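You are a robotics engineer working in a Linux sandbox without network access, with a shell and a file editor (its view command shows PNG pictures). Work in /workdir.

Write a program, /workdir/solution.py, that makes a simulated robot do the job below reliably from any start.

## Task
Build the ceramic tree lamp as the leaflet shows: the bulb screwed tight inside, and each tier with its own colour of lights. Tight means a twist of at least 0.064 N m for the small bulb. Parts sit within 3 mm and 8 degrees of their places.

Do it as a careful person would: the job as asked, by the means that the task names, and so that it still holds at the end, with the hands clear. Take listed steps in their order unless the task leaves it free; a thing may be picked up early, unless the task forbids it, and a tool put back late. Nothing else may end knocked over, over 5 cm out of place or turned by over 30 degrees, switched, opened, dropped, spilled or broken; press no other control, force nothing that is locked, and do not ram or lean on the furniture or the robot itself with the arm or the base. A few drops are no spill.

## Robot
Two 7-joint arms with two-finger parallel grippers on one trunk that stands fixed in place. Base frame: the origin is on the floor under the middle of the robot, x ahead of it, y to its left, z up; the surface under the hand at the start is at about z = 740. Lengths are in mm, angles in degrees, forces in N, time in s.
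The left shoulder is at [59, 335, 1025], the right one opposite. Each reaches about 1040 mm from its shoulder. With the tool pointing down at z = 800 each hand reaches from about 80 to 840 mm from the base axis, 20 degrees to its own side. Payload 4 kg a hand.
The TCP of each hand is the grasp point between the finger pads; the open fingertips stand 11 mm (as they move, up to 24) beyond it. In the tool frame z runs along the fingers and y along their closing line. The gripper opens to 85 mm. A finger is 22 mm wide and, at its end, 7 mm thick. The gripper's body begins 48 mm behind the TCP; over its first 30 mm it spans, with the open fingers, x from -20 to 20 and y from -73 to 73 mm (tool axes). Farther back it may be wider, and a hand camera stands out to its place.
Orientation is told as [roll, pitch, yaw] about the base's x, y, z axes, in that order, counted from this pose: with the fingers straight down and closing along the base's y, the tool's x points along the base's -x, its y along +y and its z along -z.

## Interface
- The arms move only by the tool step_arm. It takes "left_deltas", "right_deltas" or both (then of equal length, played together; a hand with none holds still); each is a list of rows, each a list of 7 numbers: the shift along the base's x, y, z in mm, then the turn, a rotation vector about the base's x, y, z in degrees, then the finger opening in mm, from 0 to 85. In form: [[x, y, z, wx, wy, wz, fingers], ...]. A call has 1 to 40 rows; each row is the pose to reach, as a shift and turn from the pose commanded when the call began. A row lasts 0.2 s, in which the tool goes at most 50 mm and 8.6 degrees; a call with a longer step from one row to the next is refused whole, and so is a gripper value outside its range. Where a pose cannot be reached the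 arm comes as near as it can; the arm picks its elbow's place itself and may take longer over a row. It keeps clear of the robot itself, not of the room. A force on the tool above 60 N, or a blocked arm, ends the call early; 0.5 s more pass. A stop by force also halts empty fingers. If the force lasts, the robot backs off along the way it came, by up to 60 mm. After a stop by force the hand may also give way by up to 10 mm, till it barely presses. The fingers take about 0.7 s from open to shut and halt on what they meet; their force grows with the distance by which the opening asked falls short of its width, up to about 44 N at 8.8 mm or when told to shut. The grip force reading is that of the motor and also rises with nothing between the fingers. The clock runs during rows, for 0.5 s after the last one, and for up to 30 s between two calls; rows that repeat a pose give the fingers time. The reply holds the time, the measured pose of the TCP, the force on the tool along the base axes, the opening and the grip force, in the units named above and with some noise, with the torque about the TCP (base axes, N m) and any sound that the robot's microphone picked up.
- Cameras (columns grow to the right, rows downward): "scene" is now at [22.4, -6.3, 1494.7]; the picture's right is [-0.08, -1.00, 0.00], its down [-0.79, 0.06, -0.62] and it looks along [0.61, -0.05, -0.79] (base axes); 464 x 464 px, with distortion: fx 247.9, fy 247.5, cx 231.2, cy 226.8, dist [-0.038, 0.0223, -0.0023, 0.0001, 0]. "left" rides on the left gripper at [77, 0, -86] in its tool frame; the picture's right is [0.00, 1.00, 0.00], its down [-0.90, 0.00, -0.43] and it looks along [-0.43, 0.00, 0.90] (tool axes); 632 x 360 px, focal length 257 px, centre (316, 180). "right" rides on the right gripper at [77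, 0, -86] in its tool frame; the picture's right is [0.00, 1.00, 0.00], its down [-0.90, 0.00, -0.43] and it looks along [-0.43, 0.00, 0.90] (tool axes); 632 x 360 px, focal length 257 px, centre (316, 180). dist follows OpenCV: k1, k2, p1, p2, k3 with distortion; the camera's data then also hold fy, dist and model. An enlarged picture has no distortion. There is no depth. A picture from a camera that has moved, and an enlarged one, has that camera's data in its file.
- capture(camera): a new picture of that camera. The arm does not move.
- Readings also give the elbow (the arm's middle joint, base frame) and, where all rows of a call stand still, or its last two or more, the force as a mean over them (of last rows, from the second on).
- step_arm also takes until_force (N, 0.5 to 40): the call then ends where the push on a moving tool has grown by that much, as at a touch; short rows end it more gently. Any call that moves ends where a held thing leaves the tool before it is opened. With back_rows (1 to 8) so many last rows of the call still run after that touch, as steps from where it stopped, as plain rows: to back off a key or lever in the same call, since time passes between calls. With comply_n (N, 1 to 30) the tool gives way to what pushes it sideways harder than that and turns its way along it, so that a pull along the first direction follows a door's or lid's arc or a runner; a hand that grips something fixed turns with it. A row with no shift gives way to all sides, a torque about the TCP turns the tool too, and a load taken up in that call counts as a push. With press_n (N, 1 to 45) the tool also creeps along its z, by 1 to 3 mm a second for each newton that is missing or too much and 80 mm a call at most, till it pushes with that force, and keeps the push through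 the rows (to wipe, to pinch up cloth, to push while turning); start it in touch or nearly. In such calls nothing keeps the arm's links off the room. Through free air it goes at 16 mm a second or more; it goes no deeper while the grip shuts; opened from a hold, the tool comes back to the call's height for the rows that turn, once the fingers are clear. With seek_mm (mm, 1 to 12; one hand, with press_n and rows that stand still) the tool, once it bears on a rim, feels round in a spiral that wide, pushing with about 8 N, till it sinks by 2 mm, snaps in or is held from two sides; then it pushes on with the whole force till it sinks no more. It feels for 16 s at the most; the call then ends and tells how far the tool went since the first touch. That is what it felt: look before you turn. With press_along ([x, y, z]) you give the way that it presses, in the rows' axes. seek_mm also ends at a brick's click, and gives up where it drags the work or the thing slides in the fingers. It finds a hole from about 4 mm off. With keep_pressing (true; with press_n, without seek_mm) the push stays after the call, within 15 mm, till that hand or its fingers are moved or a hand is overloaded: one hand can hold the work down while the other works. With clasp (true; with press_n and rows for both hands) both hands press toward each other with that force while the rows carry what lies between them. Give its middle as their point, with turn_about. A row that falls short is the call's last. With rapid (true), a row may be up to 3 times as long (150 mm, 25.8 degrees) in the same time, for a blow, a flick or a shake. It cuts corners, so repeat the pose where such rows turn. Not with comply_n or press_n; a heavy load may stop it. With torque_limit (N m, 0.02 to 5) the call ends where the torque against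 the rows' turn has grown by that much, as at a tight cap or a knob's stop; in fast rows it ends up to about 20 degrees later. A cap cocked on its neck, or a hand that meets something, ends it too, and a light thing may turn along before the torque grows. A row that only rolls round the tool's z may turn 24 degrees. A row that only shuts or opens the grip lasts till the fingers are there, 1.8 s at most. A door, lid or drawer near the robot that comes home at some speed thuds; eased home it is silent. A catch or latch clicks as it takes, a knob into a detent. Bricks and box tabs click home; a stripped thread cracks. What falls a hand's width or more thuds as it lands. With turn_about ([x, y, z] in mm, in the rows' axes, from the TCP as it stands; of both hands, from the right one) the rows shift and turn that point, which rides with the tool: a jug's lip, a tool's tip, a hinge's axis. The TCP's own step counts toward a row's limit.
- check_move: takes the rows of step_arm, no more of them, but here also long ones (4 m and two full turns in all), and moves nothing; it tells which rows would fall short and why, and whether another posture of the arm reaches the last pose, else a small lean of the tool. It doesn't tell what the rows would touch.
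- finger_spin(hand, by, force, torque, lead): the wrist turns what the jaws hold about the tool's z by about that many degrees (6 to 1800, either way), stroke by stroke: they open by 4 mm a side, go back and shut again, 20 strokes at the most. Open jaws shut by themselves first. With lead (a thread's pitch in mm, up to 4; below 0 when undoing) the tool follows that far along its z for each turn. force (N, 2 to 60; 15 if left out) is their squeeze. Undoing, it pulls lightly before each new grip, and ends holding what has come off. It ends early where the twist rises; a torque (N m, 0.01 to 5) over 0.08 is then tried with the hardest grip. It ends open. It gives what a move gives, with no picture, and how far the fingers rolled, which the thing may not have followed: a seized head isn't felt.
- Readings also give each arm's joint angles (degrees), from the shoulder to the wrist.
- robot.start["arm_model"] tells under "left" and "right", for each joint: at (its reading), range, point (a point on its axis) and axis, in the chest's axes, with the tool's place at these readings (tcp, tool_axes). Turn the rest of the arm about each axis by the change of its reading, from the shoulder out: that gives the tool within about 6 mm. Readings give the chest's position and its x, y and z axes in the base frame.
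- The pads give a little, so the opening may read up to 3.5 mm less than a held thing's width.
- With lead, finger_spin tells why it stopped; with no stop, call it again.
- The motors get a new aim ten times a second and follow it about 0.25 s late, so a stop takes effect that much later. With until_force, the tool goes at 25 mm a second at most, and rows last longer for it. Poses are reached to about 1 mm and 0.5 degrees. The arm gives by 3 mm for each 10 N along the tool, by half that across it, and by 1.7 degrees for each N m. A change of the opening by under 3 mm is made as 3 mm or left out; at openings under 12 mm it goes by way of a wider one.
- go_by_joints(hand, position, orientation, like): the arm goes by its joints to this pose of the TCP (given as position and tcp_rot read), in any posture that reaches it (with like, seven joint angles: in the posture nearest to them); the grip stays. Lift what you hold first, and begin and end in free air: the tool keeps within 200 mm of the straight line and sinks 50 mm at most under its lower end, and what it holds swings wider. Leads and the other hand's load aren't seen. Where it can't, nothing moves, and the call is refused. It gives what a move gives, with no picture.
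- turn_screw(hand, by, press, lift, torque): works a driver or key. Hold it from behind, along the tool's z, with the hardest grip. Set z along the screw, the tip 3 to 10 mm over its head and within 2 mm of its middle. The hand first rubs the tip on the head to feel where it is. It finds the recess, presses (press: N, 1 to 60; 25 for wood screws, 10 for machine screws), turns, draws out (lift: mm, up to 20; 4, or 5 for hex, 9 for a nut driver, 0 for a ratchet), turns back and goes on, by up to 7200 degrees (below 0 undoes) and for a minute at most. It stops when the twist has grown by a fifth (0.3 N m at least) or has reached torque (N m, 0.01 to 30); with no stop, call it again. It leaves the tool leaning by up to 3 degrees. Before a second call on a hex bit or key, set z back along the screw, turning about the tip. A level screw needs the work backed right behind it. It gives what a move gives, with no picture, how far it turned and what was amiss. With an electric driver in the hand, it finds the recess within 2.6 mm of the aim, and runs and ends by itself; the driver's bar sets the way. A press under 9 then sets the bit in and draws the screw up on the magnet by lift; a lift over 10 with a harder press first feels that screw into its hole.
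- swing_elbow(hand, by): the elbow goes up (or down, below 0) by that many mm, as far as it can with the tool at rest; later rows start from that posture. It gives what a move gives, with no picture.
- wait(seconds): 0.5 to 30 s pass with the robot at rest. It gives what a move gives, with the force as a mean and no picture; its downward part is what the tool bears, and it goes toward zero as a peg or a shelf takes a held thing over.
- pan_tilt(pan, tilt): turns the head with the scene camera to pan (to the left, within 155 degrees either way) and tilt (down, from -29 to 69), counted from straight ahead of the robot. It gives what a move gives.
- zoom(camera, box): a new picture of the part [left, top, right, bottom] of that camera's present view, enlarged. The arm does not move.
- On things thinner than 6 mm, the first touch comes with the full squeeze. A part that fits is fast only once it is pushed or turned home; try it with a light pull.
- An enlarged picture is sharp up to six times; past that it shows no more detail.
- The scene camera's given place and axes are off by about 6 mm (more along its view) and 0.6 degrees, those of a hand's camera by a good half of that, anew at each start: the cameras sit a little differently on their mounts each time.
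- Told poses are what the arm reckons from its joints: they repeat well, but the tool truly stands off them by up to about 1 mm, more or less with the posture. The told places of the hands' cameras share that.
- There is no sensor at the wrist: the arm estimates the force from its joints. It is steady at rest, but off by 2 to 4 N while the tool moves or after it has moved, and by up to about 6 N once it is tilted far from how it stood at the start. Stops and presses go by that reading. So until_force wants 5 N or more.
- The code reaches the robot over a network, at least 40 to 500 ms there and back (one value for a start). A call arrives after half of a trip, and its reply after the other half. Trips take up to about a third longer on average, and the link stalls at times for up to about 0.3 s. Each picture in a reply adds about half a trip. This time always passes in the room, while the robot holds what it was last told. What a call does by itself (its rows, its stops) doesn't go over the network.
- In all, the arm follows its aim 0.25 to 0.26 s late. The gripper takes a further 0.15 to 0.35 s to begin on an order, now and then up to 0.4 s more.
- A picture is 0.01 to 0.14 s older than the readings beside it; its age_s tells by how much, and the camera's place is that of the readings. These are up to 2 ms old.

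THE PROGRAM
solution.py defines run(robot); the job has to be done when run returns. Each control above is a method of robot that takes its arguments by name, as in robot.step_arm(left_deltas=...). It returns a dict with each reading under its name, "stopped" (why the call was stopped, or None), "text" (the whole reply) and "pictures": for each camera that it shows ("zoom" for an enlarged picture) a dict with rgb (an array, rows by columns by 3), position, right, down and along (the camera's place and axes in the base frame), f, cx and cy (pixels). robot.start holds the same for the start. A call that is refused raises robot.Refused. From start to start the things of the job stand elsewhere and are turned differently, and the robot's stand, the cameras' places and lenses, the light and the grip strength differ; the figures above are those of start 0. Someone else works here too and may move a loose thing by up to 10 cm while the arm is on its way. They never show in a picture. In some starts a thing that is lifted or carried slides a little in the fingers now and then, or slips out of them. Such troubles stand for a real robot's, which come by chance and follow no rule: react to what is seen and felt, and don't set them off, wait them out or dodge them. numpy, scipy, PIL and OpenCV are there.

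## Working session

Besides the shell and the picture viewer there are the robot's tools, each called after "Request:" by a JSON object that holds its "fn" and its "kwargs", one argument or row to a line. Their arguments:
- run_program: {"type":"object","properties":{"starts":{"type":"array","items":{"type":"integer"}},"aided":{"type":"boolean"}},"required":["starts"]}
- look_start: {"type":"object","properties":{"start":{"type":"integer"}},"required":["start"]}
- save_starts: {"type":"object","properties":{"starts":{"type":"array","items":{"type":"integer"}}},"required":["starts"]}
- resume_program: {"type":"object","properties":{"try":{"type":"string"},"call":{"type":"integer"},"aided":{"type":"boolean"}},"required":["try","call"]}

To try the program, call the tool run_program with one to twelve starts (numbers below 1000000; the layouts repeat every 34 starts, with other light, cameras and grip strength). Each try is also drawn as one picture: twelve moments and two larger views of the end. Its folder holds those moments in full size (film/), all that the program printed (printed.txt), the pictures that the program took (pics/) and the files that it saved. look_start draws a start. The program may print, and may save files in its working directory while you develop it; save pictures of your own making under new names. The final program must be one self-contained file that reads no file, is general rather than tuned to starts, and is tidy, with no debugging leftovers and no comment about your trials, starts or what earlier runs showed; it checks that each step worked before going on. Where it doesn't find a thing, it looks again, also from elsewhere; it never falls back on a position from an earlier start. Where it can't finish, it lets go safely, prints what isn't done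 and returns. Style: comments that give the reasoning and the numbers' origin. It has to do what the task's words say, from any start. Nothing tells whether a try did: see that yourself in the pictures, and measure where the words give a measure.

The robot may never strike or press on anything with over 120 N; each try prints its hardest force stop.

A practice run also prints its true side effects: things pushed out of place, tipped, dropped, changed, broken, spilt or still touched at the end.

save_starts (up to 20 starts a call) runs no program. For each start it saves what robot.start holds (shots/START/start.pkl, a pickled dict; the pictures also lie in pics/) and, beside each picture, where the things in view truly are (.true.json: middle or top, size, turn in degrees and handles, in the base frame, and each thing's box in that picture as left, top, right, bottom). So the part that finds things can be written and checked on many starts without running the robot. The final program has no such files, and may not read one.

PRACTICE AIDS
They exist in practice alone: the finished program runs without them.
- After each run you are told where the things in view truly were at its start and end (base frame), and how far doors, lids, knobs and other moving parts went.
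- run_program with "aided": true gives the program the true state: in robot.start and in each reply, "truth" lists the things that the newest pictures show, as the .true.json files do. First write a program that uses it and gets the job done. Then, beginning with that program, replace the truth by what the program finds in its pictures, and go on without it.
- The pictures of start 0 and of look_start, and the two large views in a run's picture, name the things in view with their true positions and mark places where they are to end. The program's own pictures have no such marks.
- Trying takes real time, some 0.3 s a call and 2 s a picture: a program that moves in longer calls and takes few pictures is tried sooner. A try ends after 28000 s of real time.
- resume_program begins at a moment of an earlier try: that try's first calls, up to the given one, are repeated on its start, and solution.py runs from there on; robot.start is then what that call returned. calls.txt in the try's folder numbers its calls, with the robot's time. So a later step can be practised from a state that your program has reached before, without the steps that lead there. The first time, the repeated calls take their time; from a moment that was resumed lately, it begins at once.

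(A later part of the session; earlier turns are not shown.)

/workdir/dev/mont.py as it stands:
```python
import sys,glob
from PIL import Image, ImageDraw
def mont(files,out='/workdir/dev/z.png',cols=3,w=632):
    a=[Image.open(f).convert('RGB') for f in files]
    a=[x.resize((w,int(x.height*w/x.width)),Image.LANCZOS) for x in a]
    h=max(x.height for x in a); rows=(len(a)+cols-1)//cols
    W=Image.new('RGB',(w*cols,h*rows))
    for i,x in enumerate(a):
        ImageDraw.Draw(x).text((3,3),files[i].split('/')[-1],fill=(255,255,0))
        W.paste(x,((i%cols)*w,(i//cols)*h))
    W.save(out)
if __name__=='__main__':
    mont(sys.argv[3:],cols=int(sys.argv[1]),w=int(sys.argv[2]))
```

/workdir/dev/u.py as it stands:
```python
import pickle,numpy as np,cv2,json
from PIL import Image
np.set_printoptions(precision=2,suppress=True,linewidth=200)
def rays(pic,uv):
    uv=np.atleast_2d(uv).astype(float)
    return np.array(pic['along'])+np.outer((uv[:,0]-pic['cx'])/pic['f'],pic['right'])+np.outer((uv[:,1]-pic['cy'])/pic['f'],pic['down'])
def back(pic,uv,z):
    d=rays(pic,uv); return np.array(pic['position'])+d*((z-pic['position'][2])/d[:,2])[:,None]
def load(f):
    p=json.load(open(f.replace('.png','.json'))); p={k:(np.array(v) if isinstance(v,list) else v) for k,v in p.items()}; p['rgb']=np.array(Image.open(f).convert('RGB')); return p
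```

View /workdir/dev/z.png

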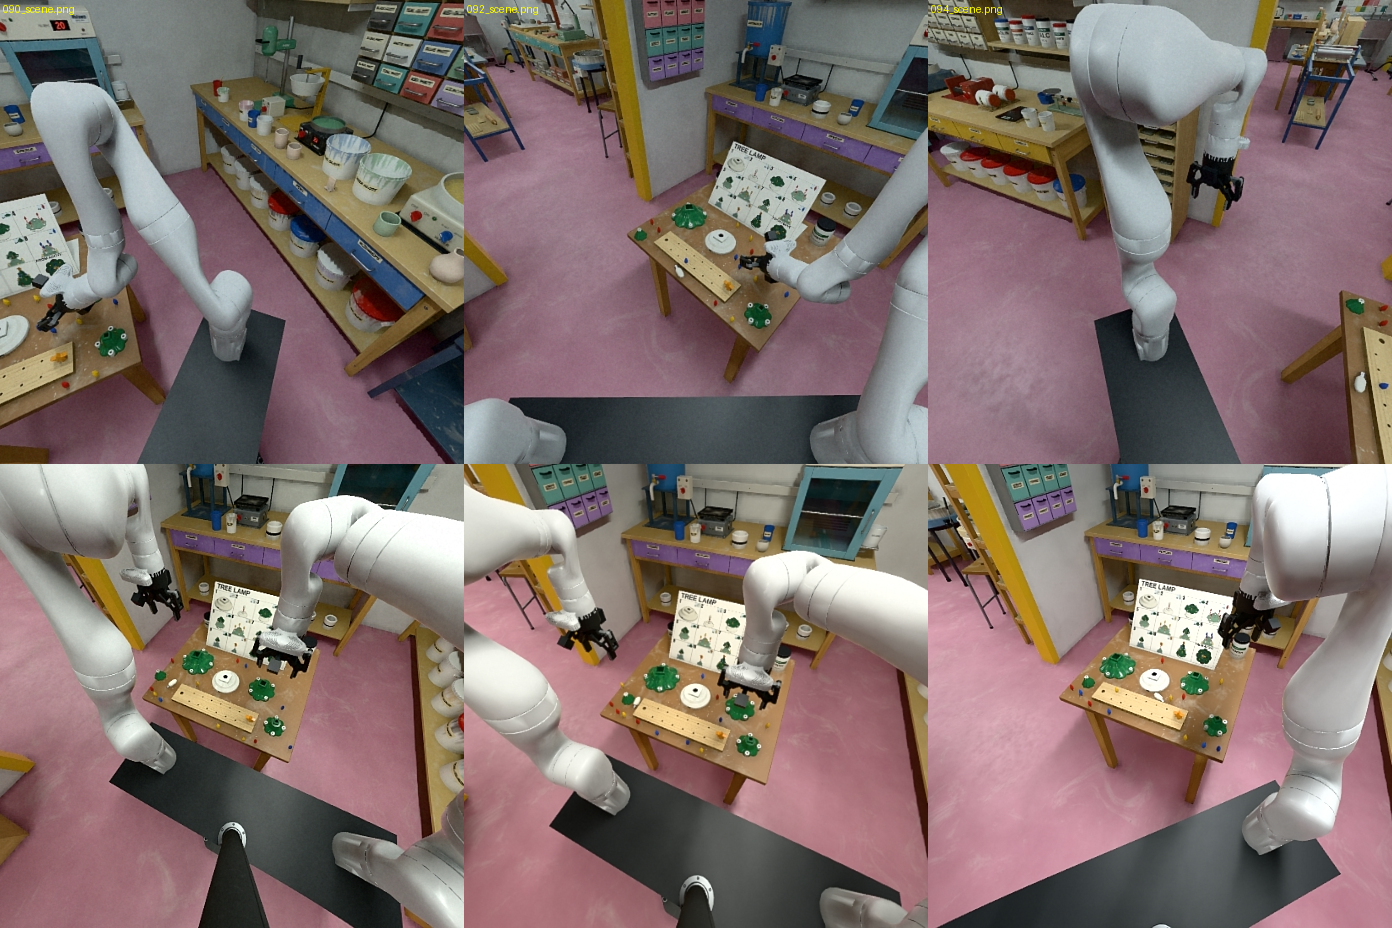

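```bash
cd /workdir
mkdir -p dev/src; cat > dev/src/a_head.py <<'E'
"""Builds the ceramic tree lamp.  Lengths are in mm, angles in degrees, forces in N."""
import itertools
import math

import cv2
import numpy as np
from scipy.optimize import least_squares
from scipy.spatial.transform import Rotation

TABLE = 740.0                       # height of the table top, from the task
UP = np.array([0.0, 0.0, 1.0])


class Trouble(Exception):
    """A step did not work out."""


# ---------------------------------------------------------------- geometry

def about(axis, angle):
    """The matrix of a turn about one of the axes 'x', 'y', 'z'."""
    c, s = math.cos(math.radians(angle)), math.sin(math.radians(angle))
    return np.array({'x': [[1, 0, 0], [0, c, -s], [0, s, c]],
                     'y': [[c, 0, s], [0, 1, 0], [-s, 0, c]],
                     'z': [[c, -s, 0], [s, c, 0], [0, 0, 1]]}[axis])


def turned(vector):
    return Rotation.from_rotvec(vector, degrees=True).as_matrix()


def wrap(angle, period=360.0):
    return (angle + period / 2) % period - period / 2


def bearing(v):
    return math.degrees(math.atan2(v[1], v[0]))


def heading(angle):
    return about('z', angle)[:, 0]


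def norm(v):
    return float(np.linalg.norm(v))


def unit(v):
    return v / max(norm(v), 1e-9)


def angle_between(a, b):
    return math.degrees(math.acos(min(1.0, max(-1.0, float(unit(a) @ unit(b))))))


def circle(radius, z=0.0, count=24, x=0.0, y=0.0):
    a = np.linspace(0, 2 * np.pi, count, endpoint=False)
    return np.c_[x + radius * np.cos(a), y + radius * np.sin(a), np.full(count, float(z))]


class Frame:
    """A place p and axes R (as columns); frame(points) maps points out of the frame."""

    def __init__(self, p=(0, 0, 0), R=None):
        self.p = np.array(p, float)
        self.R = np.eye(3) if R is None else np.array(R, float)

    def __call__(self, points):
        return np.asarray(points, float) @ self.R.T + self.p

    def __mul__(self, other):
        return Frame(self(other.p), self.R @ other.R)

    def inverse(self):
        return Frame(-self.R.T @ self.p, self.R.T)

    def shifted(self, by):
        return Frame(self.p + by, self.R)

    @property
    def yaw(self):
        return bearing(self.R[:, 0])

    @property
    def tilt(self):
        return angle_between(self.R[:, 2], UP)


def standing(p, yaw=0.0):
    return Frame(p, about('z', yaw))


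def tool_pose(p, turn, lean=0.0):
    """A hand with level closing line.  Its camera is on the side `turn`, and the
    fingers point away from straight down by `lean` towards that side."""
    return Frame(p, about('z', turn) @ about('y', -lean) @ np.diag([1.0, -1.0, -1.0]))


def turn_and_lean(pose):
    turn = bearing(pose.R[:, 1]) + 90
    return wrap(turn), math.degrees(math.atan2(pose.R[:, 2] @ heading(turn), -pose.R[2, 2]))

E
cat > dev/src/c_arm.py <<'E'

# ---------------------------------------------------------------- the arms

UPPER_ARM, FOREARM, HAND_LENGTH = 420.8, 314.4, 309.3       # from robot.start["arm_model"]
# The hand camera in the tool frame, as the task gives it (columns: right, down, along).
CAMERA = Frame([77, 0, -86], np.array([[0, 1, 0], [-0.9028, 0, -0.43], [-0.43, 0, 0.9028]]).T)
PICTURE = (632, 360)


def fingertips(opening):
    """How far the fingertips stand beyond the TCP: 11 when open, 24 when shut (57 mm links)."""
    return math.sqrt(57.2 ** 2 - (opening / 2 - 5.4) ** 2) - 32.5


class Link:
    """The robot, with its newest readings."""

    def __init__(self, robot):
        self.robot = robot
        self.readings = dict(robot.start)

    def call(self, control, **arguments):
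        reply = getattr(self.robot, control)(**arguments)
        self.readings.update(reply)
        return reply


class Arm:
    def __init__(self, link, side):
        self.link, self.side = link, side
        self.sign = 1 if side == 'left' else -1
        self.shoulder = np.array([59.0, 335.0 * self.sign, 1025.0])
        self.aim = self.pose                # rows count from the commanded pose
        self.grip = 85.0
        self.focal = link.robot.start['pictures'][side]['f']
        self.fix = Frame()                  # true camera in the told one; see calibrate()
        self.calibrated = False

    def read(self, name):
        return np.array(self.link.readings[f'{self.side}_{name}'], float)

    @property
    def pose(self):
        turn = Rotation.from_euler('xyz', self.read('tcp_rot'), degrees=True).as_matrix()
        return Frame(self.read('position'), turn @ np.diag([-1.0, 1.0, -1.0]))

    @property
    def opening(self):
        return float(self.read('grip_width'))

    def outward(self, p):
        return bearing(np.asarray(p)[:2] - self.shoulder[:2])

    def elbow_for(self, wrist):
        """The elbow's highest place for this place of the wrist."""
        far, way = norm(wrist - self.shoulder), unit(wrist - self.shoulder)
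        along = (UPPER_ARM ** 2 - FOREARM ** 2 + far ** 2) / (2 * far)
        height = math.sqrt(max(UPPER_ARM ** 2 - along ** 2, 1.0))
        return self.shoulder + along * way + height * unit(UP - way[2] * way)

    def slack(self, pose):
        """How far the pose is, elbow up, from the nearest limit of the arm, in degrees or
        their like; below 0 it is not to be used.  The bounds keep 10 to 20 degrees off the
        joints' ends and off the straight wrist, where the last joints would spin."""
        wrist = pose.p - HAND_LENGTH * pose.R[:, 2]
        far = norm(wrist - self.shoulder)
        stretch = min(728 - far, (far - 275) / 2, (norm((wrist - self.shoulder)[:2]) - 150) / 2)
        if stretch < 0:
            return stretch
        forearm = unit(wrist - self.elbow_for(wrist))
        elbow_axis = heading(self.outward(wrist) + 90)
        wrist_axis = unit(np.cross(forearm, pose.R[:, 2]))
        bend = angle_between(forearm, pose.R[:, 2])
        return min(stretch, 107 - bend, bend - 12, (105 - angle_between(elbow_axis, wrist_axis)) / 2,
                   155 - angle_between(wrist_axis, -pose.R[:, 1]))

    def between(self, a, b):
        """Poses from a to b, a row apart.  The camera never swings through the side that
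        faces the shoulder, where the last joint has its ends."""
        ends = []
        for pose in (a, b):
            turn, lean = turn_and_lean(pose)
            out = self.outward(pose.p - HAND_LENGTH * pose.R[:, 2])
            ends.append(np.r_[pose.p, out + wrap(turn - out), lean])
        step = ends[1] - ends[0]
        count = max(1, math.ceil(max(norm(step[:3]) / 36, norm(step[3:]) / 7)))
        rows = [ends[0] + step * i / count for i in range(1, count)]
        return [tool_pose(r[:3], r[3], r[4]) for r in rows] + [b]

    def rows(self, poses):
        return [[*map(float, pose.p - self.aim.p),
                 *map(float, Rotation.from_matrix(pose.R @ self.aim.R.T).as_rotvec(degrees=True)),
                 float(self.grip)] for pose in poses]

    def step(self, poses, **options):
        """One call of step_arm.  Returns why it was stopped, or None."""
        reply = self.link.call('step_arm', **{self.side + '_deltas': self.rows(poses)}, **options)
        pose = self.pose
        on_aim = norm(pose.p - poses[-1].p) < 2.5 or 'out of reach' not in reply['text']
        self.aim = poses[-1] if on_aim and not reply['stopped'] and 'press_n' not in options else pose
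        return reply['stopped'] or (None if on_aim else 'out of reach')

    def follow(self, poses):
        """Runs through the poses in free air, in calls that turn by less than 140 degrees."""
        for first in range(0, len(poses), 18):
            stopped = self.step(poses[first:first + 18])
            if stopped:
                raise Trouble(f'the {self.side} arm stopped: {stopped}')

    def go(self, pose):
        self.follow(self.between(self.aim, pose))

    def line(self, pose, row):
        """Poses on the straight way to a near pose, `row` mm apart."""
        turn = Rotation.from_matrix(pose.R @ self.aim.R.T).as_rotvec(degrees=True)
        count = min(40, max(1, math.ceil(max(norm(pose.p - self.aim.p) / row, norm(turn) / 5))))
        return [Frame(self.aim.p + (pose.p - self.aim.p) * i / count, turned(turn * i / count) @ self.aim.R)
                for i in range(1, count + 1)]

    def fingers(self, opening):
        self.grip = opening
        self.step([self.aim])

    def rest(self, seconds=0.5):
        self.link.call('wait', seconds=seconds)

    def raise_elbow(self):
        """The arm lets its elbow drift; a low one would sweep the table."""
        pose = self.pose
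        sunk = self.elbow_for(pose.p - HAND_LENGTH * pose.R[:, 2])[2] - self.read('elbow')[2]
        if sunk > 60:
            self.link.call('swing_elbow', hand=self.side, by=float(sunk - 15))

    def unwind(self):
        """Turns the last joint to the middle of its range, rising clear of the table."""
        model = self.link.robot.start['arm_model'][self.side]
        turn = -model['at'][6] * np.sign(model['axis'][6][2])
        start, count = self.aim, 24
        rise = max(0.0, TABLE + 340 - start.p[2])
        self.follow([Frame(start.p + UP * rise * min(1, i / 4), about('z', turn * i / count) @ start.R)
                     for i in range(1, count + 1)])

    def camera(self, pose=None):
        return (pose or self.pose) * CAMERA * self.fix

    def pose_to_see(self, target, distance, turn, lean):
        """The pose that has the target 15 degrees above the picture's middle, clear of the fingers."""
        R = tool_pose((0, 0, 0), turn, lean).R
        return Frame(target - R @ CAMERA(distance * unit(np.array([0, -0.27, 1.0]))), R)

    def look(self, points=None):
        """A picture, enlarged to these points as far as it stays sharp; without points, the whole view."""
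        box = [0, 0, *PICTURE]
        if points is not None:
            seen = self.camera().inverse()(points)
            uv = self.focal * seen[:, :2] / np.maximum(seen[:, 2:], 1) + np.array(PICTURE) / 2
            low, high = np.clip(uv.min(0), 0, PICTURE), np.clip(uv.max(0), 0, PICTURE)
            half = np.array(PICTURE) / 2 * min(1.0, max(1 / 6, *((high - low) / PICTURE)))
            middle = np.clip((low + high) / 2, half, PICTURE - half)
            box = [int(round(v)) for v in (*(middle - half), *(middle + half))]
        picture = self.link.call('zoom', camera=self.side, box=box)['pictures']['zoom']
        return View(picture, self.fix, self)

E
cat > dev/src/b_view.py <<'E'

# ---------------------------------------------------------------- pictures

class View:
    """A picture without distortion and the camera that took it."""

    def __init__(self, picture, fix=Frame(), arm=None):
        self.rgb = np.asarray(picture['rgb'])
        self.size = np.array(self.rgb.shape[1::-1])
        self.told = Frame(picture['position'], np.array([picture[k] for k in ('right', 'down', 'along')]).T)
        self.camera = self.told * fix
        self.f = float(picture['f'])
        self.middle = np.array([picture['cx'], picture['cy']]) - 0.5        # pixel 0 spans 0 to 1
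        self.hand = arm and (arm.pose, arm.opening)

    def project(self, points):
        seen = (np.asarray(points, float) - self.camera.p) @ self.camera.R
        return self.f * seen[..., :2] / np.maximum(seen[..., 2:], 1) + self.middle

    def rays(self, uv):
        uv = (np.asarray(uv, float) - self.middle) / self.f
        return np.concatenate([uv, np.ones_like(uv[..., :1])], -1) @ self.camera.R.T

    def at_height(self, uv, z):
        rays = self.rays(uv)
        return self.camera.p + rays * (z - self.camera.p[2]) / np.minimum(rays[..., 2:], -1e-3)

    def scale(self, point):
        """Pixels to the mm at that point."""
        return self.f / max(1.0, (point - self.camera.p) @ self.camera.R[:, 2])

E
cat > dev/build.sh <<'E'
#!/bin/bash
# build.sh [extra files...] -> solution.py
cd /workdir; cat dev/src/*.py "$@" > solution.py; python3 -m py_compile solution.py
E
chmod +x dev/build.sh
cat > dev/t1.py <<'E'
import sys; sys.path.insert(0,'/workdir'); sys.path.insert(0,'/workdir/dev')
from u import *
from solution import *
for s in range(34):
    d=pickle.load(open(f'shots/{s}/start.pkl','rb'))
    v=View(d['pictures']['scene']); im=v.rgb.astype(float)
    r,g,b=im.transpose(2,0,1)
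    m=(g>1.45*r)&(g>1.15*b)&(g>25)
    uv=np.argwhere(m)[:,::-1]; X=v.at_height(uv,765); ok=np.hypot(X[:,0],X[:,1])<1000
    t=json.load(open(f'shots/{s}/pics/000_scene.true.json'))['things']
    print(s,m.sum(),ok.sum(),X[ok].mean(0)[:2]-t[0]['centre'][:2],[round(d['arm_model'][h]['at'][6]) for h in('left','right')],[round(d['pictures'][h]['f']) for h in d['pictures']],[('dist' in d['pictures'][h]) for h in d['pictures']],d['pictures']['left']['rgb'].shape,d['pictures']['scene']['rgb'].shape, (CAMERA.p-Frame(d['left_position'],np.diag([-1,1,-1])).inverse()(d['pictures']['left']['position'])))
E
dev/build.sh; python3 dev/t1.py
```

```text
0 1803 1682 [-50.89 -12.4 ] [148, 136] [248, 257, 257] [True, False, False] (360, 632, 3) (464, 464, 3) [ 0.3 -0.3 -0.1]
1 1576 1272 [-98.83  -7.18] [142, 140] [222, 257, 257] [True, False, False] (360, 632, 3) (464, 464, 3) [ 0.3 -0.5 -0.2]
2 1153 1082 [-31.15 -33.99] [141, 142] [217, 257, 257] [True, False, False] (360, 632, 3) (464, 464, 3) [0.5 0.3 0.4]
3 1235 1144 [-50.71  12.19] [146, 142] [223, 257, 257] [True, False, False] (360, 632, 3) (464, 464, 3) [ 0.4 -0.2  0.2]
4 1580 1464 [-33.63 -24.84] [139, -147] [207, 257, 257] [True, False, False] (360, 632, 3) (464, 464, 3) [-0.2 -0.1  0.1]
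5 1115 1053 [ -6.25 -28.64] [144, -146] [205, 257, 257] [True, False, False] (360, 632, 3) (464, 464, 3) [ 0.2 -0.4  0.1]
6 1098 1096 [-16.75 -27.83] [139, 148] [206, 257, 257] [True, False, False] (360, 632, 3) (464, 464, 3) [ 0.5  0.2 -0.4]
7 1638 1520 [-39.2  -24.75] [-144, -145] [244, 257, 257] [True, False, False] (360, 632, 3) (464, 464, 3) [-0.3 -0.1  0.2]
8 1069 1004 [-41.15 -43.42] [151, 146] [185, 257, 257] [True, False, False] (360, 632, 3) (464, 464, 3) [0.2 0.3 0.4]
9 1616 1590 [-16.3  -52.59] [147, 146] [233, 257, 257] [True, False, False] (360, 632, 3) (464, 464, 3) [-0.2  0.   0.4]
10 1817 1645 [-17.44 -68.93] [143, 145] [218, 257, 257] [True, False, False] (360, 632, 3) (464, 464, 3) [ 0.1 -0.2  0. ]
11 1366 1260 [  9.25 -27.83] [-145, 130] [195, 257, 257] [True, False, False] (360, 632, 3) (464, 464, 3) [ 0.  -0.3  0.5]
12 1261 1177 [-24.59 -26.6 ] [146, 144] [204, 257, 257] [True, False, False] (360, 632, 3) (464, 464, 3) [ 0.  -0.1  0.2]
13 1496 1111 [-11.33 -24.45] [135, -144] [214, 257, 257] [True, False, False] (360, 632, 3) (464, 464, 3) [0.6 0.5 0.4]
14 1868 1646 [-52.07 -41.09] [143, 143] [240, 257, 257] [True, False, False] (360, 632, 3) (464, 464, 3) [0.3 0.2 0.5]
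15 876 828 [-47.14 -12.84] [-164, 142] [188, 257, 257] [True, False, False] (360, 632, 3) (464, 464, 3) [ 0.3  0.3 -0.3]
16 1003 896 [-57.78  30.31] [140, 135] [179, 257, 257] [True, False, False] (360, 632, 3) (464, 464, 3) [ 0.4 -0.1 -0.1]
17 1204 1109 [-11.98 -76.69] [134, 141] [191, 257, 257] [True, False, False] (360, 632, 3) (464, 464, 3) [0.1 0.5 0.3]
18 971 890 [-45.1  -36.28] [128, 140] [185, 257, 257] [True, False, False] (360, 632, 3) (464, 464, 3) [ 0.4 -0.2  0.3]
19 1367 1357 [-36.36  32.68] [143, 148] [229, 257, 257] [True, False, False] (360, 632, 3) (464, 464, 3) [-0.3 -0.2  0.2]
20 1110 1097 [-112.19  -12.5 ] [143, 146] [195, 257, 257] [True, False, False] (360, 632, 3) (464, 464, 3) [ 0.4  0.  -0.1]
21 1382 1027 [-53.13 -54.66] [144, 149] [190, 257, 257] [True, False, False] (360, 632, 3) (464, 464, 3) [ 0.  -0.5 -0.2]
22 1527 1425 [ -3.79 -28.06] [-144, 130] [208, 257, 257] [True, False, False] (360, 632, 3) (464, 464, 3) [0.1 0.2 0. ]
23 1926 1870 [ -2.27 -51.18] [143, 147] [250, 257, 257] [True, False, False] (360, 632, 3) (464, 464, 3) [ 0.1  0.2 -0.2]
24 861 852 [-11.2  -20.38] [147, 138] [183, 257, 257] [True, False, False] (360, 632, 3) (464, 464, 3) [0.3 0.  0.1]
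25 1642 1501 [-53.07 -21.97] [150, 144] [221, 257, 257] [True, False, False] (360, 632, 3) (464, 464, 3) [ 0.3 -0.3  0.4]
26 1525 1342 [-35.2  -15.01] [129, 141] [222, 257, 257] [True, False, False] (360, 632, 3) (464, 464, 3) [-0.1  0.3 -0.1]
27 1797 1341 [-33.44 -16.23] [-147, 131] [225, 257, 257] [True, False, False] (360, 632, 3) (464, 464, 3) [0.  0.1 0. ]
28 1107 1038 [-33.18 -37.7 ] [146, 143] [196, 257, 257] [True, False, False] (360, 632, 3) (464, 464, 3) [-0.2  0.4  0. ]
29 1571 1550 [  7.12 -29.96] [145, 134] [219, 257, 257] [True, False, False] (360, 632, 3) (464, 464, 3) [0.  0.3 0.2]
30 1836 1392 [-17.07 -28.35] [139, -143] [208, 257, 257] [True, False, False] (360, 632, 3) (464, 464, 3) [0.5 0.1 0.1]
31 1594 1441 [-35.16 -25.48] [136, -144] [234, 257, 257] [True, False, False] (360, 632, 3) (464, 464, 3) [0.  0.6 0. ]
32 1767 1726 [-49.5  -33.92] [140, 143] [253, 257, 257] [True, False, False] (360, 632, 3) (464, 464, 3) [-0.2 -0.2  0.1]
33 1244 1212 [-74.7  -21.83] [150, 141] [194, 257, 257] [True, False, False] (360, 632, 3) (464, 464, 3) [ 0.6 -0.4  0.2]
```

```bash
cd /workdir; cat > dev/e6.py <<'E'
def run(robot):
    import sys,pickle; sys.stdout=open('log.txt','w',buffering=1)
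    link=Link(robot); arms=[Arm(link,s) for s in('left','right')]; out=[]
    v=View(robot.start['pictures']['scene']); r,g,b=v.rgb.astype(float).transpose(2,0,1)
    X=v.at_height(np.argwhere((g>1.45*r)&(g>1.15*b)&(g>25))[:,::-1],765); C=X[np.hypot(X[:,0],X[:,1])<1000].mean(0)
    for a in arms:
        a.unwind(); be=bearing(C)+50*a.sign
        a.go(tool_pose(a.shoulder+300*heading(be)+UP*55,be)); print(a.read('joint angles'),a.slack(a.aim),a.read('elbow'))
    link.call('pan_tilt',pan=bearing(C),tilt=math.degrees(math.atan2(1495-765,norm(C[:2]))))
    v=View(link.call('capture',camera='scene')['pictures']['scene']); out.append(('scene',v))
    def sz(c,half):
        uv=v.project(c); h=half*v.scale(c); out.append(('scenezoom',View(link.call('zoom',camera='scene',box=[int(x) for x in(*(uv-h),*(uv+h))])['pictures']['zoom'])))
    sz(C+UP*40,480)
    a=min(arms,key=lambda a:norm(a.shoulder-C))
    for P in (C-110*heading(bearing(C)),):
        pose=a.pose_to_see(P,420,a.outward(P),10); print(a.slack(pose)); a.go(pose); out.append(('wide',a.look()))
    pickle.dump([(n,{k:(dict(p=x.p,R=x.R) if isinstance(x,Frame) else x) for k,x in v.__dict__.items() if k!='hand'}) for n,v in out],open('views.pkl','wb'))
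E
dev/build.sh dev/e6.py
```

```text
(no output)
```

Request:
{"fn": "run_program", "kwargs": {
  "starts": [1,13,18,27,31,20]
}}

```text
start 1: the program ran to its end; ended at 29 s after 11 calls; force stops 0; side effects: none; picture: runs/011_start1/film.png
truly, at the start (base frame, mm): lamp base middle [721.0, -227.0, 763.0], turned -39.0 degrees; large tree tier middle [865.0, -80.0, 770.0], turned 42.0 degrees; red twist light middle [694.0, 72.0, 758.0], turned -16.0 degrees; red twist light middle [508.0, -63.0, 758.0], turned 168.0 degrees; red twist light middle [455.0, -136.0, 758.0], turned -176.0 degrees; red twist light middle [627.0, -176.0, 758.0], turned -147.0 degrees; medium tree tier middle [556.0, -350.0, 769.0], turned 148.0 degrees; yellow twist light middle [546.0, -18.0, 758.0], turned 104.0 degrees; yellow twist light middle [392.0, -179.0, 758.0], turned -74.0 degrees; yellow twist light middle [585.0, -8.0, 758.0], turned -23.0 degrees; yellow twist light middle [616.0, -258.0, 758.0], turned 114.0 degrees; small tree tier middle [358.0, -308.0, 768.0], turned -134.0 degrees; blue twist light middle [689.0, 124.0, 758.0], turned 21.0 degrees; blue twist light middle [331.0, -238.0, 758.0], turned 65.0 degrees; blue twist light middle [754.0, 106.0, 758.0], turned -158.0 degrees; blue twist light middle [494.0, -430.0, 758.0], turned 144.0 degrees
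truly, at the end (base frame, mm): lamp base middle [721.0, -227.0, 763.0], turned -39.0 degrees; large tree tier middle [865.0, -80.0, 770.0], turned 42.0 degrees; red twist light middle [694.0, 72.0, 758.0], turned -16.0 degrees; red twist light middle [508.0, -63.0, 758.0], turned 168.0 degrees; red twist light middle [455.0, -136.0, 758.0], turned -176.0 degrees; red twist light middle [627.0, -176.0, 758.0], turned -147.0 degrees; medium tree tier middle [556.0, -350.0, 769.0], turned 148.0 degrees; yellow twist light middle [546.0, -18.0, 758.0], turned 104.0 degrees; yellow twist light middle [392.0, -179.0, 758.0], turned -74.0 degrees; yellow twist light middle [585.0, -8.0, 758.0], turned -23.0 degrees; yellow twist light middle [616.0, -258.0, 758.0], turned 114.0 degrees; small tree tier middle [358.0, -308.0, 768.0], turned -134.0 degrees; blue twist light middle [689.0, 124.0, 758.0], turned 21.0 degrees; blue twist light middle [331.0, -238.0, 758.0], turned 65.0 degrees; blue twist light middle [754.0, 106.0, 758.0], turned -158.0 degrees; blue twist light middle [494.0, -430.0, 758.0], turned 144.0 degrees

start 13: the program ran to its end; ended at 27 s after 11 calls; force stops 0; side effects: none; picture: runs/011_start13/film.png
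truly, at the start (base frame, mm): lamp base middle [654.0, -223.0, 763.0], turned -135.0 degrees; large tree tier middle [802.0, -106.0, 770.0], turned 157.0 degrees; red twist light middle [555.0, -9.0, 758.0], turned 102.0 degrees; red twist light middle [695.0, -349.0, 758.0], turned -164.0 degrees; red twist light middle [410.0, -161.0, 758.0], turned 29.0 degrees; red twist light middle [530.0, -45.0, 758.0], turned 134.0 degrees; medium tree tier middle [564.0, -342.0, 769.0], turned -44.0 degrees; yellow twist light middle [680.0, 52.0, 758.0], turned 25.0 degrees; yellow twist light middle [532.0, -460.0, 758.0], turned -35.0 degrees; yellow twist light middle [518.0, -76.0, 758.0], turned -53.0 degrees; yellow twist light middle [586.0, 6.0, 758.0], turned -136.0 degrees; small tree tier middle [400.0, -369.0, 768.0], turned -126.0 degrees; blue twist light middle [553.0, -91.0, 765.0], turned -135.0 degrees; blue twist light middle [339.0, -253.0, 758.0], turned 117.0 degrees; blue twist light middle [770.0, -261.0, 758.0], turned 131.0 degrees; blue twist light middle [362.0, -281.0, 758.0], turned -127.0 degrees
truly, at the end (base frame, mm): lamp base middle [654.0, -223.0, 763.0], turned -135.0 degrees; large tree tier middle [802.0, -106.0, 770.0], turned 157.0 degrees; red twist light middle [555.0, -9.0, 758.0], turned 102.0 degrees; red twist light middle [695.0, -349.0, 758.0], turned -164.0 degrees; red twist light middle [410.0, -161.0, 758.0], turned 29.0 degrees; red twist light middle [530.0, -45.0, 758.0], turned 134.0 degrees; medium tree tier middle [564.0, -342.0, 769.0], turned -44.0 degrees; yellow twist light middle [680.0, 52.0, 758.0], turned 25.0 degrees; yellow twist light middle [532.0, -460.0, 758.0], turned -35.0 degrees; yellow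 twist light middle [518.0, -76.0, 758.0], turned -53.0 degrees; yellow twist light middle [586.0, 6.0, 758.0], turned -136.0 degrees; small tree tier middle [400.0, -369.0, 768.0], turned -126.0 degrees; blue twist light middle [553.0, -91.0, 765.0], turned -135.0 degrees; blue twist light middle [339.0, -253.0, 758.0], turned 117.0 degrees; blue twist light middle [362.0, -281.0, 758.0], turned -127.0 degrees; tree tip middle [743.0, 98.0, 761.0], turned 53.0 degrees

start 18: the program ran to its end; ended at 27 s after 11 calls; force stops 0; side effects: none; picture: runs/011_start18/film.png
truly, at the start (base frame, mm): lamp base middle [623.0, -217.0, 763.0], turned 134.0 degrees; large tree tier middle [794.0, -77.0, 770.0], turned -124.0 degrees; red twist light middle [645.0, 71.0, 758.0], turned 167.0 degrees; red twist light middle [551.0, -148.0, 758.0], turned -41.0 degrees; red twist light middle [334.0, -202.0, 758.0], turned 152.0 degrees; red twist light middle [739.0, 103.0, 758.0], turned 6.0 degrees; medium tree tier middle [503.0, -384.0, 769.0], turned 27.0 degrees; yellow twist light middle [697.0, -281.0, 758.0], turned 45.0 degrees; yellow twist light middle [374.0, -281.0, 758.0], turned -155.0 degrees; yellow twist light middle [462.0, -263.0, 758.0], turned 77.0 degrees; yellow twist light middle [693.0, 156.0, 758.0], turned -17.0 degrees; small tree tier middle [321.0, -330.0, 768.0], turned -133.0 degrees; blue twist light middle [552.0, 35.0, 758.0], turned 167.0 degrees; blue twist light middle [536.0, -266.0, 758.0], turned -159.0 degrees; blue twist light middle [446.0, -66.0, 758.0], turned -14.0 degrees; blue twist light middle [492.0, -5.0, 758.0], turned -5.0 degrees
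truly, at the end (base frame, mm): lamp base middle [623.0, -217.0, 763.0], turned 134.0 degrees; large tree tier middle [794.0, -77.0, 770.0], turned -124.0 degrees; red twist light middle [645.0, 71.0, 758.0], turned 167.0 degrees; red twist light middle [551.0, -148.0, 758.0], turned -41.0 degrees; red twist light middle [334.0, -202.0, 758.0], turned 152.0 degrees; red twist light middle [739.0, 103.0, 758.0], turned 6.0 degrees; medium tree tier middle [503.0, -384.0, 769.0], turned 27.0 degrees; yellow twist light middle [374.0, -281.0, 758.0], turned -155.0 degrees; yellow twist light middle [462.0, -263.0, 758.0], turned 77.0 degrees; yellow twist light middle [693.0, 156.0, 758.0], turned -17.0 degrees; small tree tier middle [321.0, -330.0, 768.0], turned -133.0 degrees; blue twist light middle [552.0, 35.0, 758.0], turned 167.0 degrees; blue twist light middle [536.0, -266.0, 758.0], turned -159.0 degrees; blue twist light middle [446.0, -66.0, 758.0], turned -14.0 degrees; blue twist light middle [492.0, -5.0, 758.0], turned -5.0 degrees; tree tip middle [713.0, 48.0, 761.0], turned -129.0 degrees

start 27: the program ran to its end; ended at 23 s after 11 calls; force stops 0; side effects: none; picture: runs/011_start27/film.png
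truly, at the start (base frame, mm): lamp base middle [520.0, 255.0, 763.0], turned -90.0 degrees; large tree tier middle [555.0, 433.0, 770.0], turned -69.0 degrees; red twist light middle [315.0, 404.0, 758.0], turned -76.0 degrees; red twist light middle [543.0, 166.0, 758.0], turned -94.0 degrees; red twist light middle [322.0, 501.0, 758.0], turned -3.0 degrees; red twist light middle [341.0, 545.0, 758.0], turned -156.0 degrees; medium tree tier middle [539.0, 68.0, 769.0], turned -96.0 degrees; yellow twist light middle [321.0, 470.0, 758.0], turned -158.0 degrees; yellow twist light middle [305.0, 138.0, 758.0], turned 103.0 degrees; yellow twist light middle [494.0, -52.0, 758.0], turned -10.0 degrees; yellow twist light middle [440.0, 563.0, 758.0], turned -28.0 degrees; small tree tier middle [395.0, -7.0, 768.0], turned -83.0 degrees; blue twist light middle [303.0, 313.0, 758.0], turned -56.0 degrees; blue twist light middle [448.0, 118.0, 758.0], turned 6.0 degrees; blue twist light middle [314.0, 195.0, 758.0], turned 164.0 degrees; tree tip middle [395.0, 506.0, 761.0], turned -90.0 degrees
truly, at the end (base frame, mm): lamp base middle [520.0, 255.0, 763.0], turned -90.0 degrees; large tree tier middle [555.0, 433.0, 770.0], turned -69.0 degrees; red twist light middle [315.0, 404.0, 758.0], turned -76.0 degrees; red twist light middle [543.0, 166.0, 758.0], turned -94.0 degrees; red twist light middle [322.0, 501.0, 758.0], turned -3.0 degrees; red twist light middle [341.0, 545.0, 758.0], turned -156.0 degrees; medium tree tier middle [539.0, 68.0, 769.0], turned -96.0 degrees; yellow twist light middle [321.0, 470.0, 758.0], turned -158.0 degrees; yellow twist light middle [305.0, 138.0, 758.0], turned 103.0 degrees; yellow twist light middle [494.0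, -52.0, 758.0], turned -10.0 degrees; yellow twist light middle [440.0, 563.0, 758.0], turned -28.0 degrees; small tree tier middle [395.0, -7.0, 768.0], turned -83.0 degrees; blue twist light middle [303.0, 313.0, 758.0], turned -56.0 degrees; blue twist light middle [448.0, 118.0, 758.0], turned 6.0 degrees; blue twist light middle [314.0, 195.0, 758.0], turned 164.0 degrees; tree tip middle [395.0, 506.0, 761.0], turned -90.0 degrees

start 31: the program ran to its end; ended at 28 s after 11 calls; force stops 0; side effects: none; picture: runs/011_start31/film.png
truly, at the start (base frame, mm): lamp base middle [654.0, -223.0, 763.0], turned -135.0 degrees; large tree tier middle [849.0, -96.0, 770.0], turned -142.0 degrees; red twist light middle [488.0, -103.0, 758.0], turned -108.0 degrees; red twist light middle [696.0, -107.0, 758.0], turned -26.0 degrees; red twist light middle [753.0, -255.0, 758.0], turned -43.0 degrees; red twist light middle [801.0, 31.0, 758.0], turned -115.0 degrees; medium tree tier middle [532.0, -339.0, 769.0], turned 49.0 degrees; yellow twist light middle [813.0, -231.0, 758.0], turned -132.0 degrees; yellow twist light middle [416.0, -329.0, 758.0], turned 40.0 degrees; yellow twist light middle [759.0, -28.0, 758.0], turned 132.0 degrees; yellow twist light middle [591.0, 12.0, 758.0], turned -132.0 degrees; small tree tier middle [351.0, -279.0, 768.0], turned 143.0 degrees; blue twist light middle [464.0, -123.0, 758.0], turned 11.0 degrees; blue twist light middle [729.0, -312.0, 758.0], turned 117.0 degrees; blue twist light middle [511.0, -71.0, 758.0], turned -150.0 degrees; blue twist light middle [627.0, -425.0, 758.0], turned -74.0 degrees
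truly, at the end (base frame, mm): lamp base middle [654.0, -223.0, 763.0], turned -135.0 degrees; large tree tier middle [849.0, -96.0, 770.0], turned -142.0 degrees; red twist light middle [488.0, -103.0, 758.0], turned -108.0 degrees; red twist light middle [696.0, -107.0, 758.0], turned -26.0 degrees; red twist light middle [801.0, 31.0, 758.0], turned -115.0 degrees; medium tree tier middle [532.0, -339.0, 769.0], turned 49.0 degrees; yellow twist light middle [813.0, -231.0, 758.0], turned -132.0 degrees; yellow twist light middle [416.0, -329.0, 758.0], turned 40.0 degrees; yellow twist light middle [759.0, -28.0, 758.0], turned 132.0 degrees; yellow twist light middle [591.0, 12.0, 758.0], turned -132.0 degrees; small tree tier middle [351.0, -279.0, 768.0], turned 143.0 degrees; blue twist light middle [464.0, -123.0, 758.0], turned 11.0 degrees; blue twist light middle [511.0, -71.0, 758.0], turned -150.0 degrees; blue twist light middle [627.0, -425.0, 758.0], turned -74.0 degrees; tree tip middle [702.0, 68.0, 761.0], turned -150.0 degrees; star middle [438.0, -236.0, 774.0], turned -135.0 degrees

start 20: the program ran to its end; ended at 28 s after 11 calls; force stops 0; side effects: none; picture: runs/011_start20/film.png
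truly, at the start (base frame, mm): lamp base middle [683.0, -131.0, 763.0], turned -45.0 degrees; large tree tier middle [811.0, 25.0, 770.0], turned 66.0 degrees; red twist light middle [567.0, -164.0, 758.0], turned -121.0 degrees; red twist light middle [370.0, -180.0, 758.0], turned 164.0 degrees; red twist light middle [308.0, -129.0, 758.0], turned -33.0 degrees; red twist light middle [691.0, 207.0, 758.0], turned 150.0 degrees; medium tree tier middle [474.0, -278.0, 769.0], turned -2.0 degrees; yellow twist light middle [562.0, -115.0, 758.0], turned -35.0 degrees; yellow twist light middle [705.0, 96.0, 758.0], turned -69.0 degrees; yellow twist light middle [576.0, -71.0, 758.0], turned 48.0 degrees; yellow twist light middle [528.0, -138.0, 758.0], turned 86.0 degrees; small tree tier middle [287.0, -229.0, 768.0], turned 88.0 degrees; blue twist light middle [342.0, -82.0, 758.0], turned 79.0 degrees; blue twist light middle [457.0, -46.0, 765.0], turned -135.0 degrees; blue twist light middle [493.0, 60.0, 758.0], turned -156.0 degrees; blue twist light middle [534.0, 84.0, 758.0], turned -120.0 degrees
truly, at the end (base frame, mm): lamp base middle [683.0, -131.0, 763.0], turned -45.0 degrees; large tree tier middle [811.0, 25.0, 770.0], turned 66.0 degrees; red twist light middle [567.0, -164.0, 758.0], turned -121.0 degrees; red twist light middle [370.0, -180.0, 758.0], turned 164.0 degrees; red twist light middle [308.0, -129.0, 758.0], turned -33.0 degrees; red twist light middle [691.0, 207.0, 758.0], turned 150.0 degrees; medium tree tier middle [474.0, -278.0, 769.0], turned -2.0 degrees; yellow twist light middle [562.0, -115.0, 758.0], turned -35.0 degrees; yellow twist light middle [705.0, 96.0, 758.0], turned -69.0 degrees; yellow twist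 light middle [576.0, -71.0, 758.0], turned 48.0 degrees; yellow twist light middle [528.0, -138.0, 758.0], turned 86.0 degrees; small tree tier middle [287.0, -229.0, 768.0], turned 88.0 degrees; blue twist light middle [342.0, -82.0, 758.0], turned 79.0 degrees; blue twist light middle [457.0, -46.0, 765.0], turned -135.0 degrees; blue twist light middle [493.0, 60.0, 758.0], turned -156.0 degrees; blue twist light middle [534.0, 84.0, 758.0], turned -120.0 degrees
```

```bash
cd /workdir; ds=$(ls -d runs/* | tail -6); for d in $ds; do cat $d/log.txt | tr '\n' ' '; echo; done; python3 dev/mont.py 3 620 $(for d in $ds; do ls $d/pics/*zoom.png | head -1; done)
```

```text
[ -2.1  -2.2  27.6 102.2   1.   79.6   0. ] 27.33367437811377 [  47.   336.2 1445. ] [-59.9  -1.   11.3 101.2   0.3  79.9   0.7] 27.33367437811377 [  52.1 -328.1 1446. ] 36.18514412004775 
[ 23.8  -3.5  51.8 102.4   2.6  80.   -1.6] 27.33367437811377 [  44.   345.1 1444.9] [-16.5  -3.3  53.3 102.2   2.4  79.7  -1.8] 27.33367437811377 [  39.9 -332.1 1445. ] 35.705837534863164 
[  3.8  -2.4  30.3 102.4   1.2  79.5  -0.3] 27.33367437811377 [  45.9  337.  1444.9] [-7.490e+01 -4.000e-01 -6.000e-01  1.007e+02  1.000e-01  8.000e+01   6.000e-01] 27.33367437811377 [  53.9 -329.1 1446. ] 36.89278000307597 
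[-16.3  -1.5  20.3 101.7   0.6  79.9   0.5] 27.33367437811377 [  49.9  332.9 1445. ] [-32.4  -1.8  31.8 101.9   0.8  79.7   0.2] 27.33367437811377 [  47.9 -330.1 1445.1] 36.61991517054312 
[-37.1  -2.   39.1 101.9   1.   79.8  -0.4] 27.33367437811377 [  47.   329.  1444.9] [ 48.2  -7.3  66.7 102.8   6.8  80.2  -6.6] 27.33367437811377 [  35.  -371.9 1442.9] 36.059827173518755 
[ 39.4  -6.3  63.3 102.8   5.7  80.   -5.3] 27.333674378113784 [  34.1  363.  1444.1] [-15.2  -3.4  55.2 102.3   2.9  79.8  -2.2] 27.333674378113784 [  39.  -333.1 1445. ] 36.32349040507937 
```

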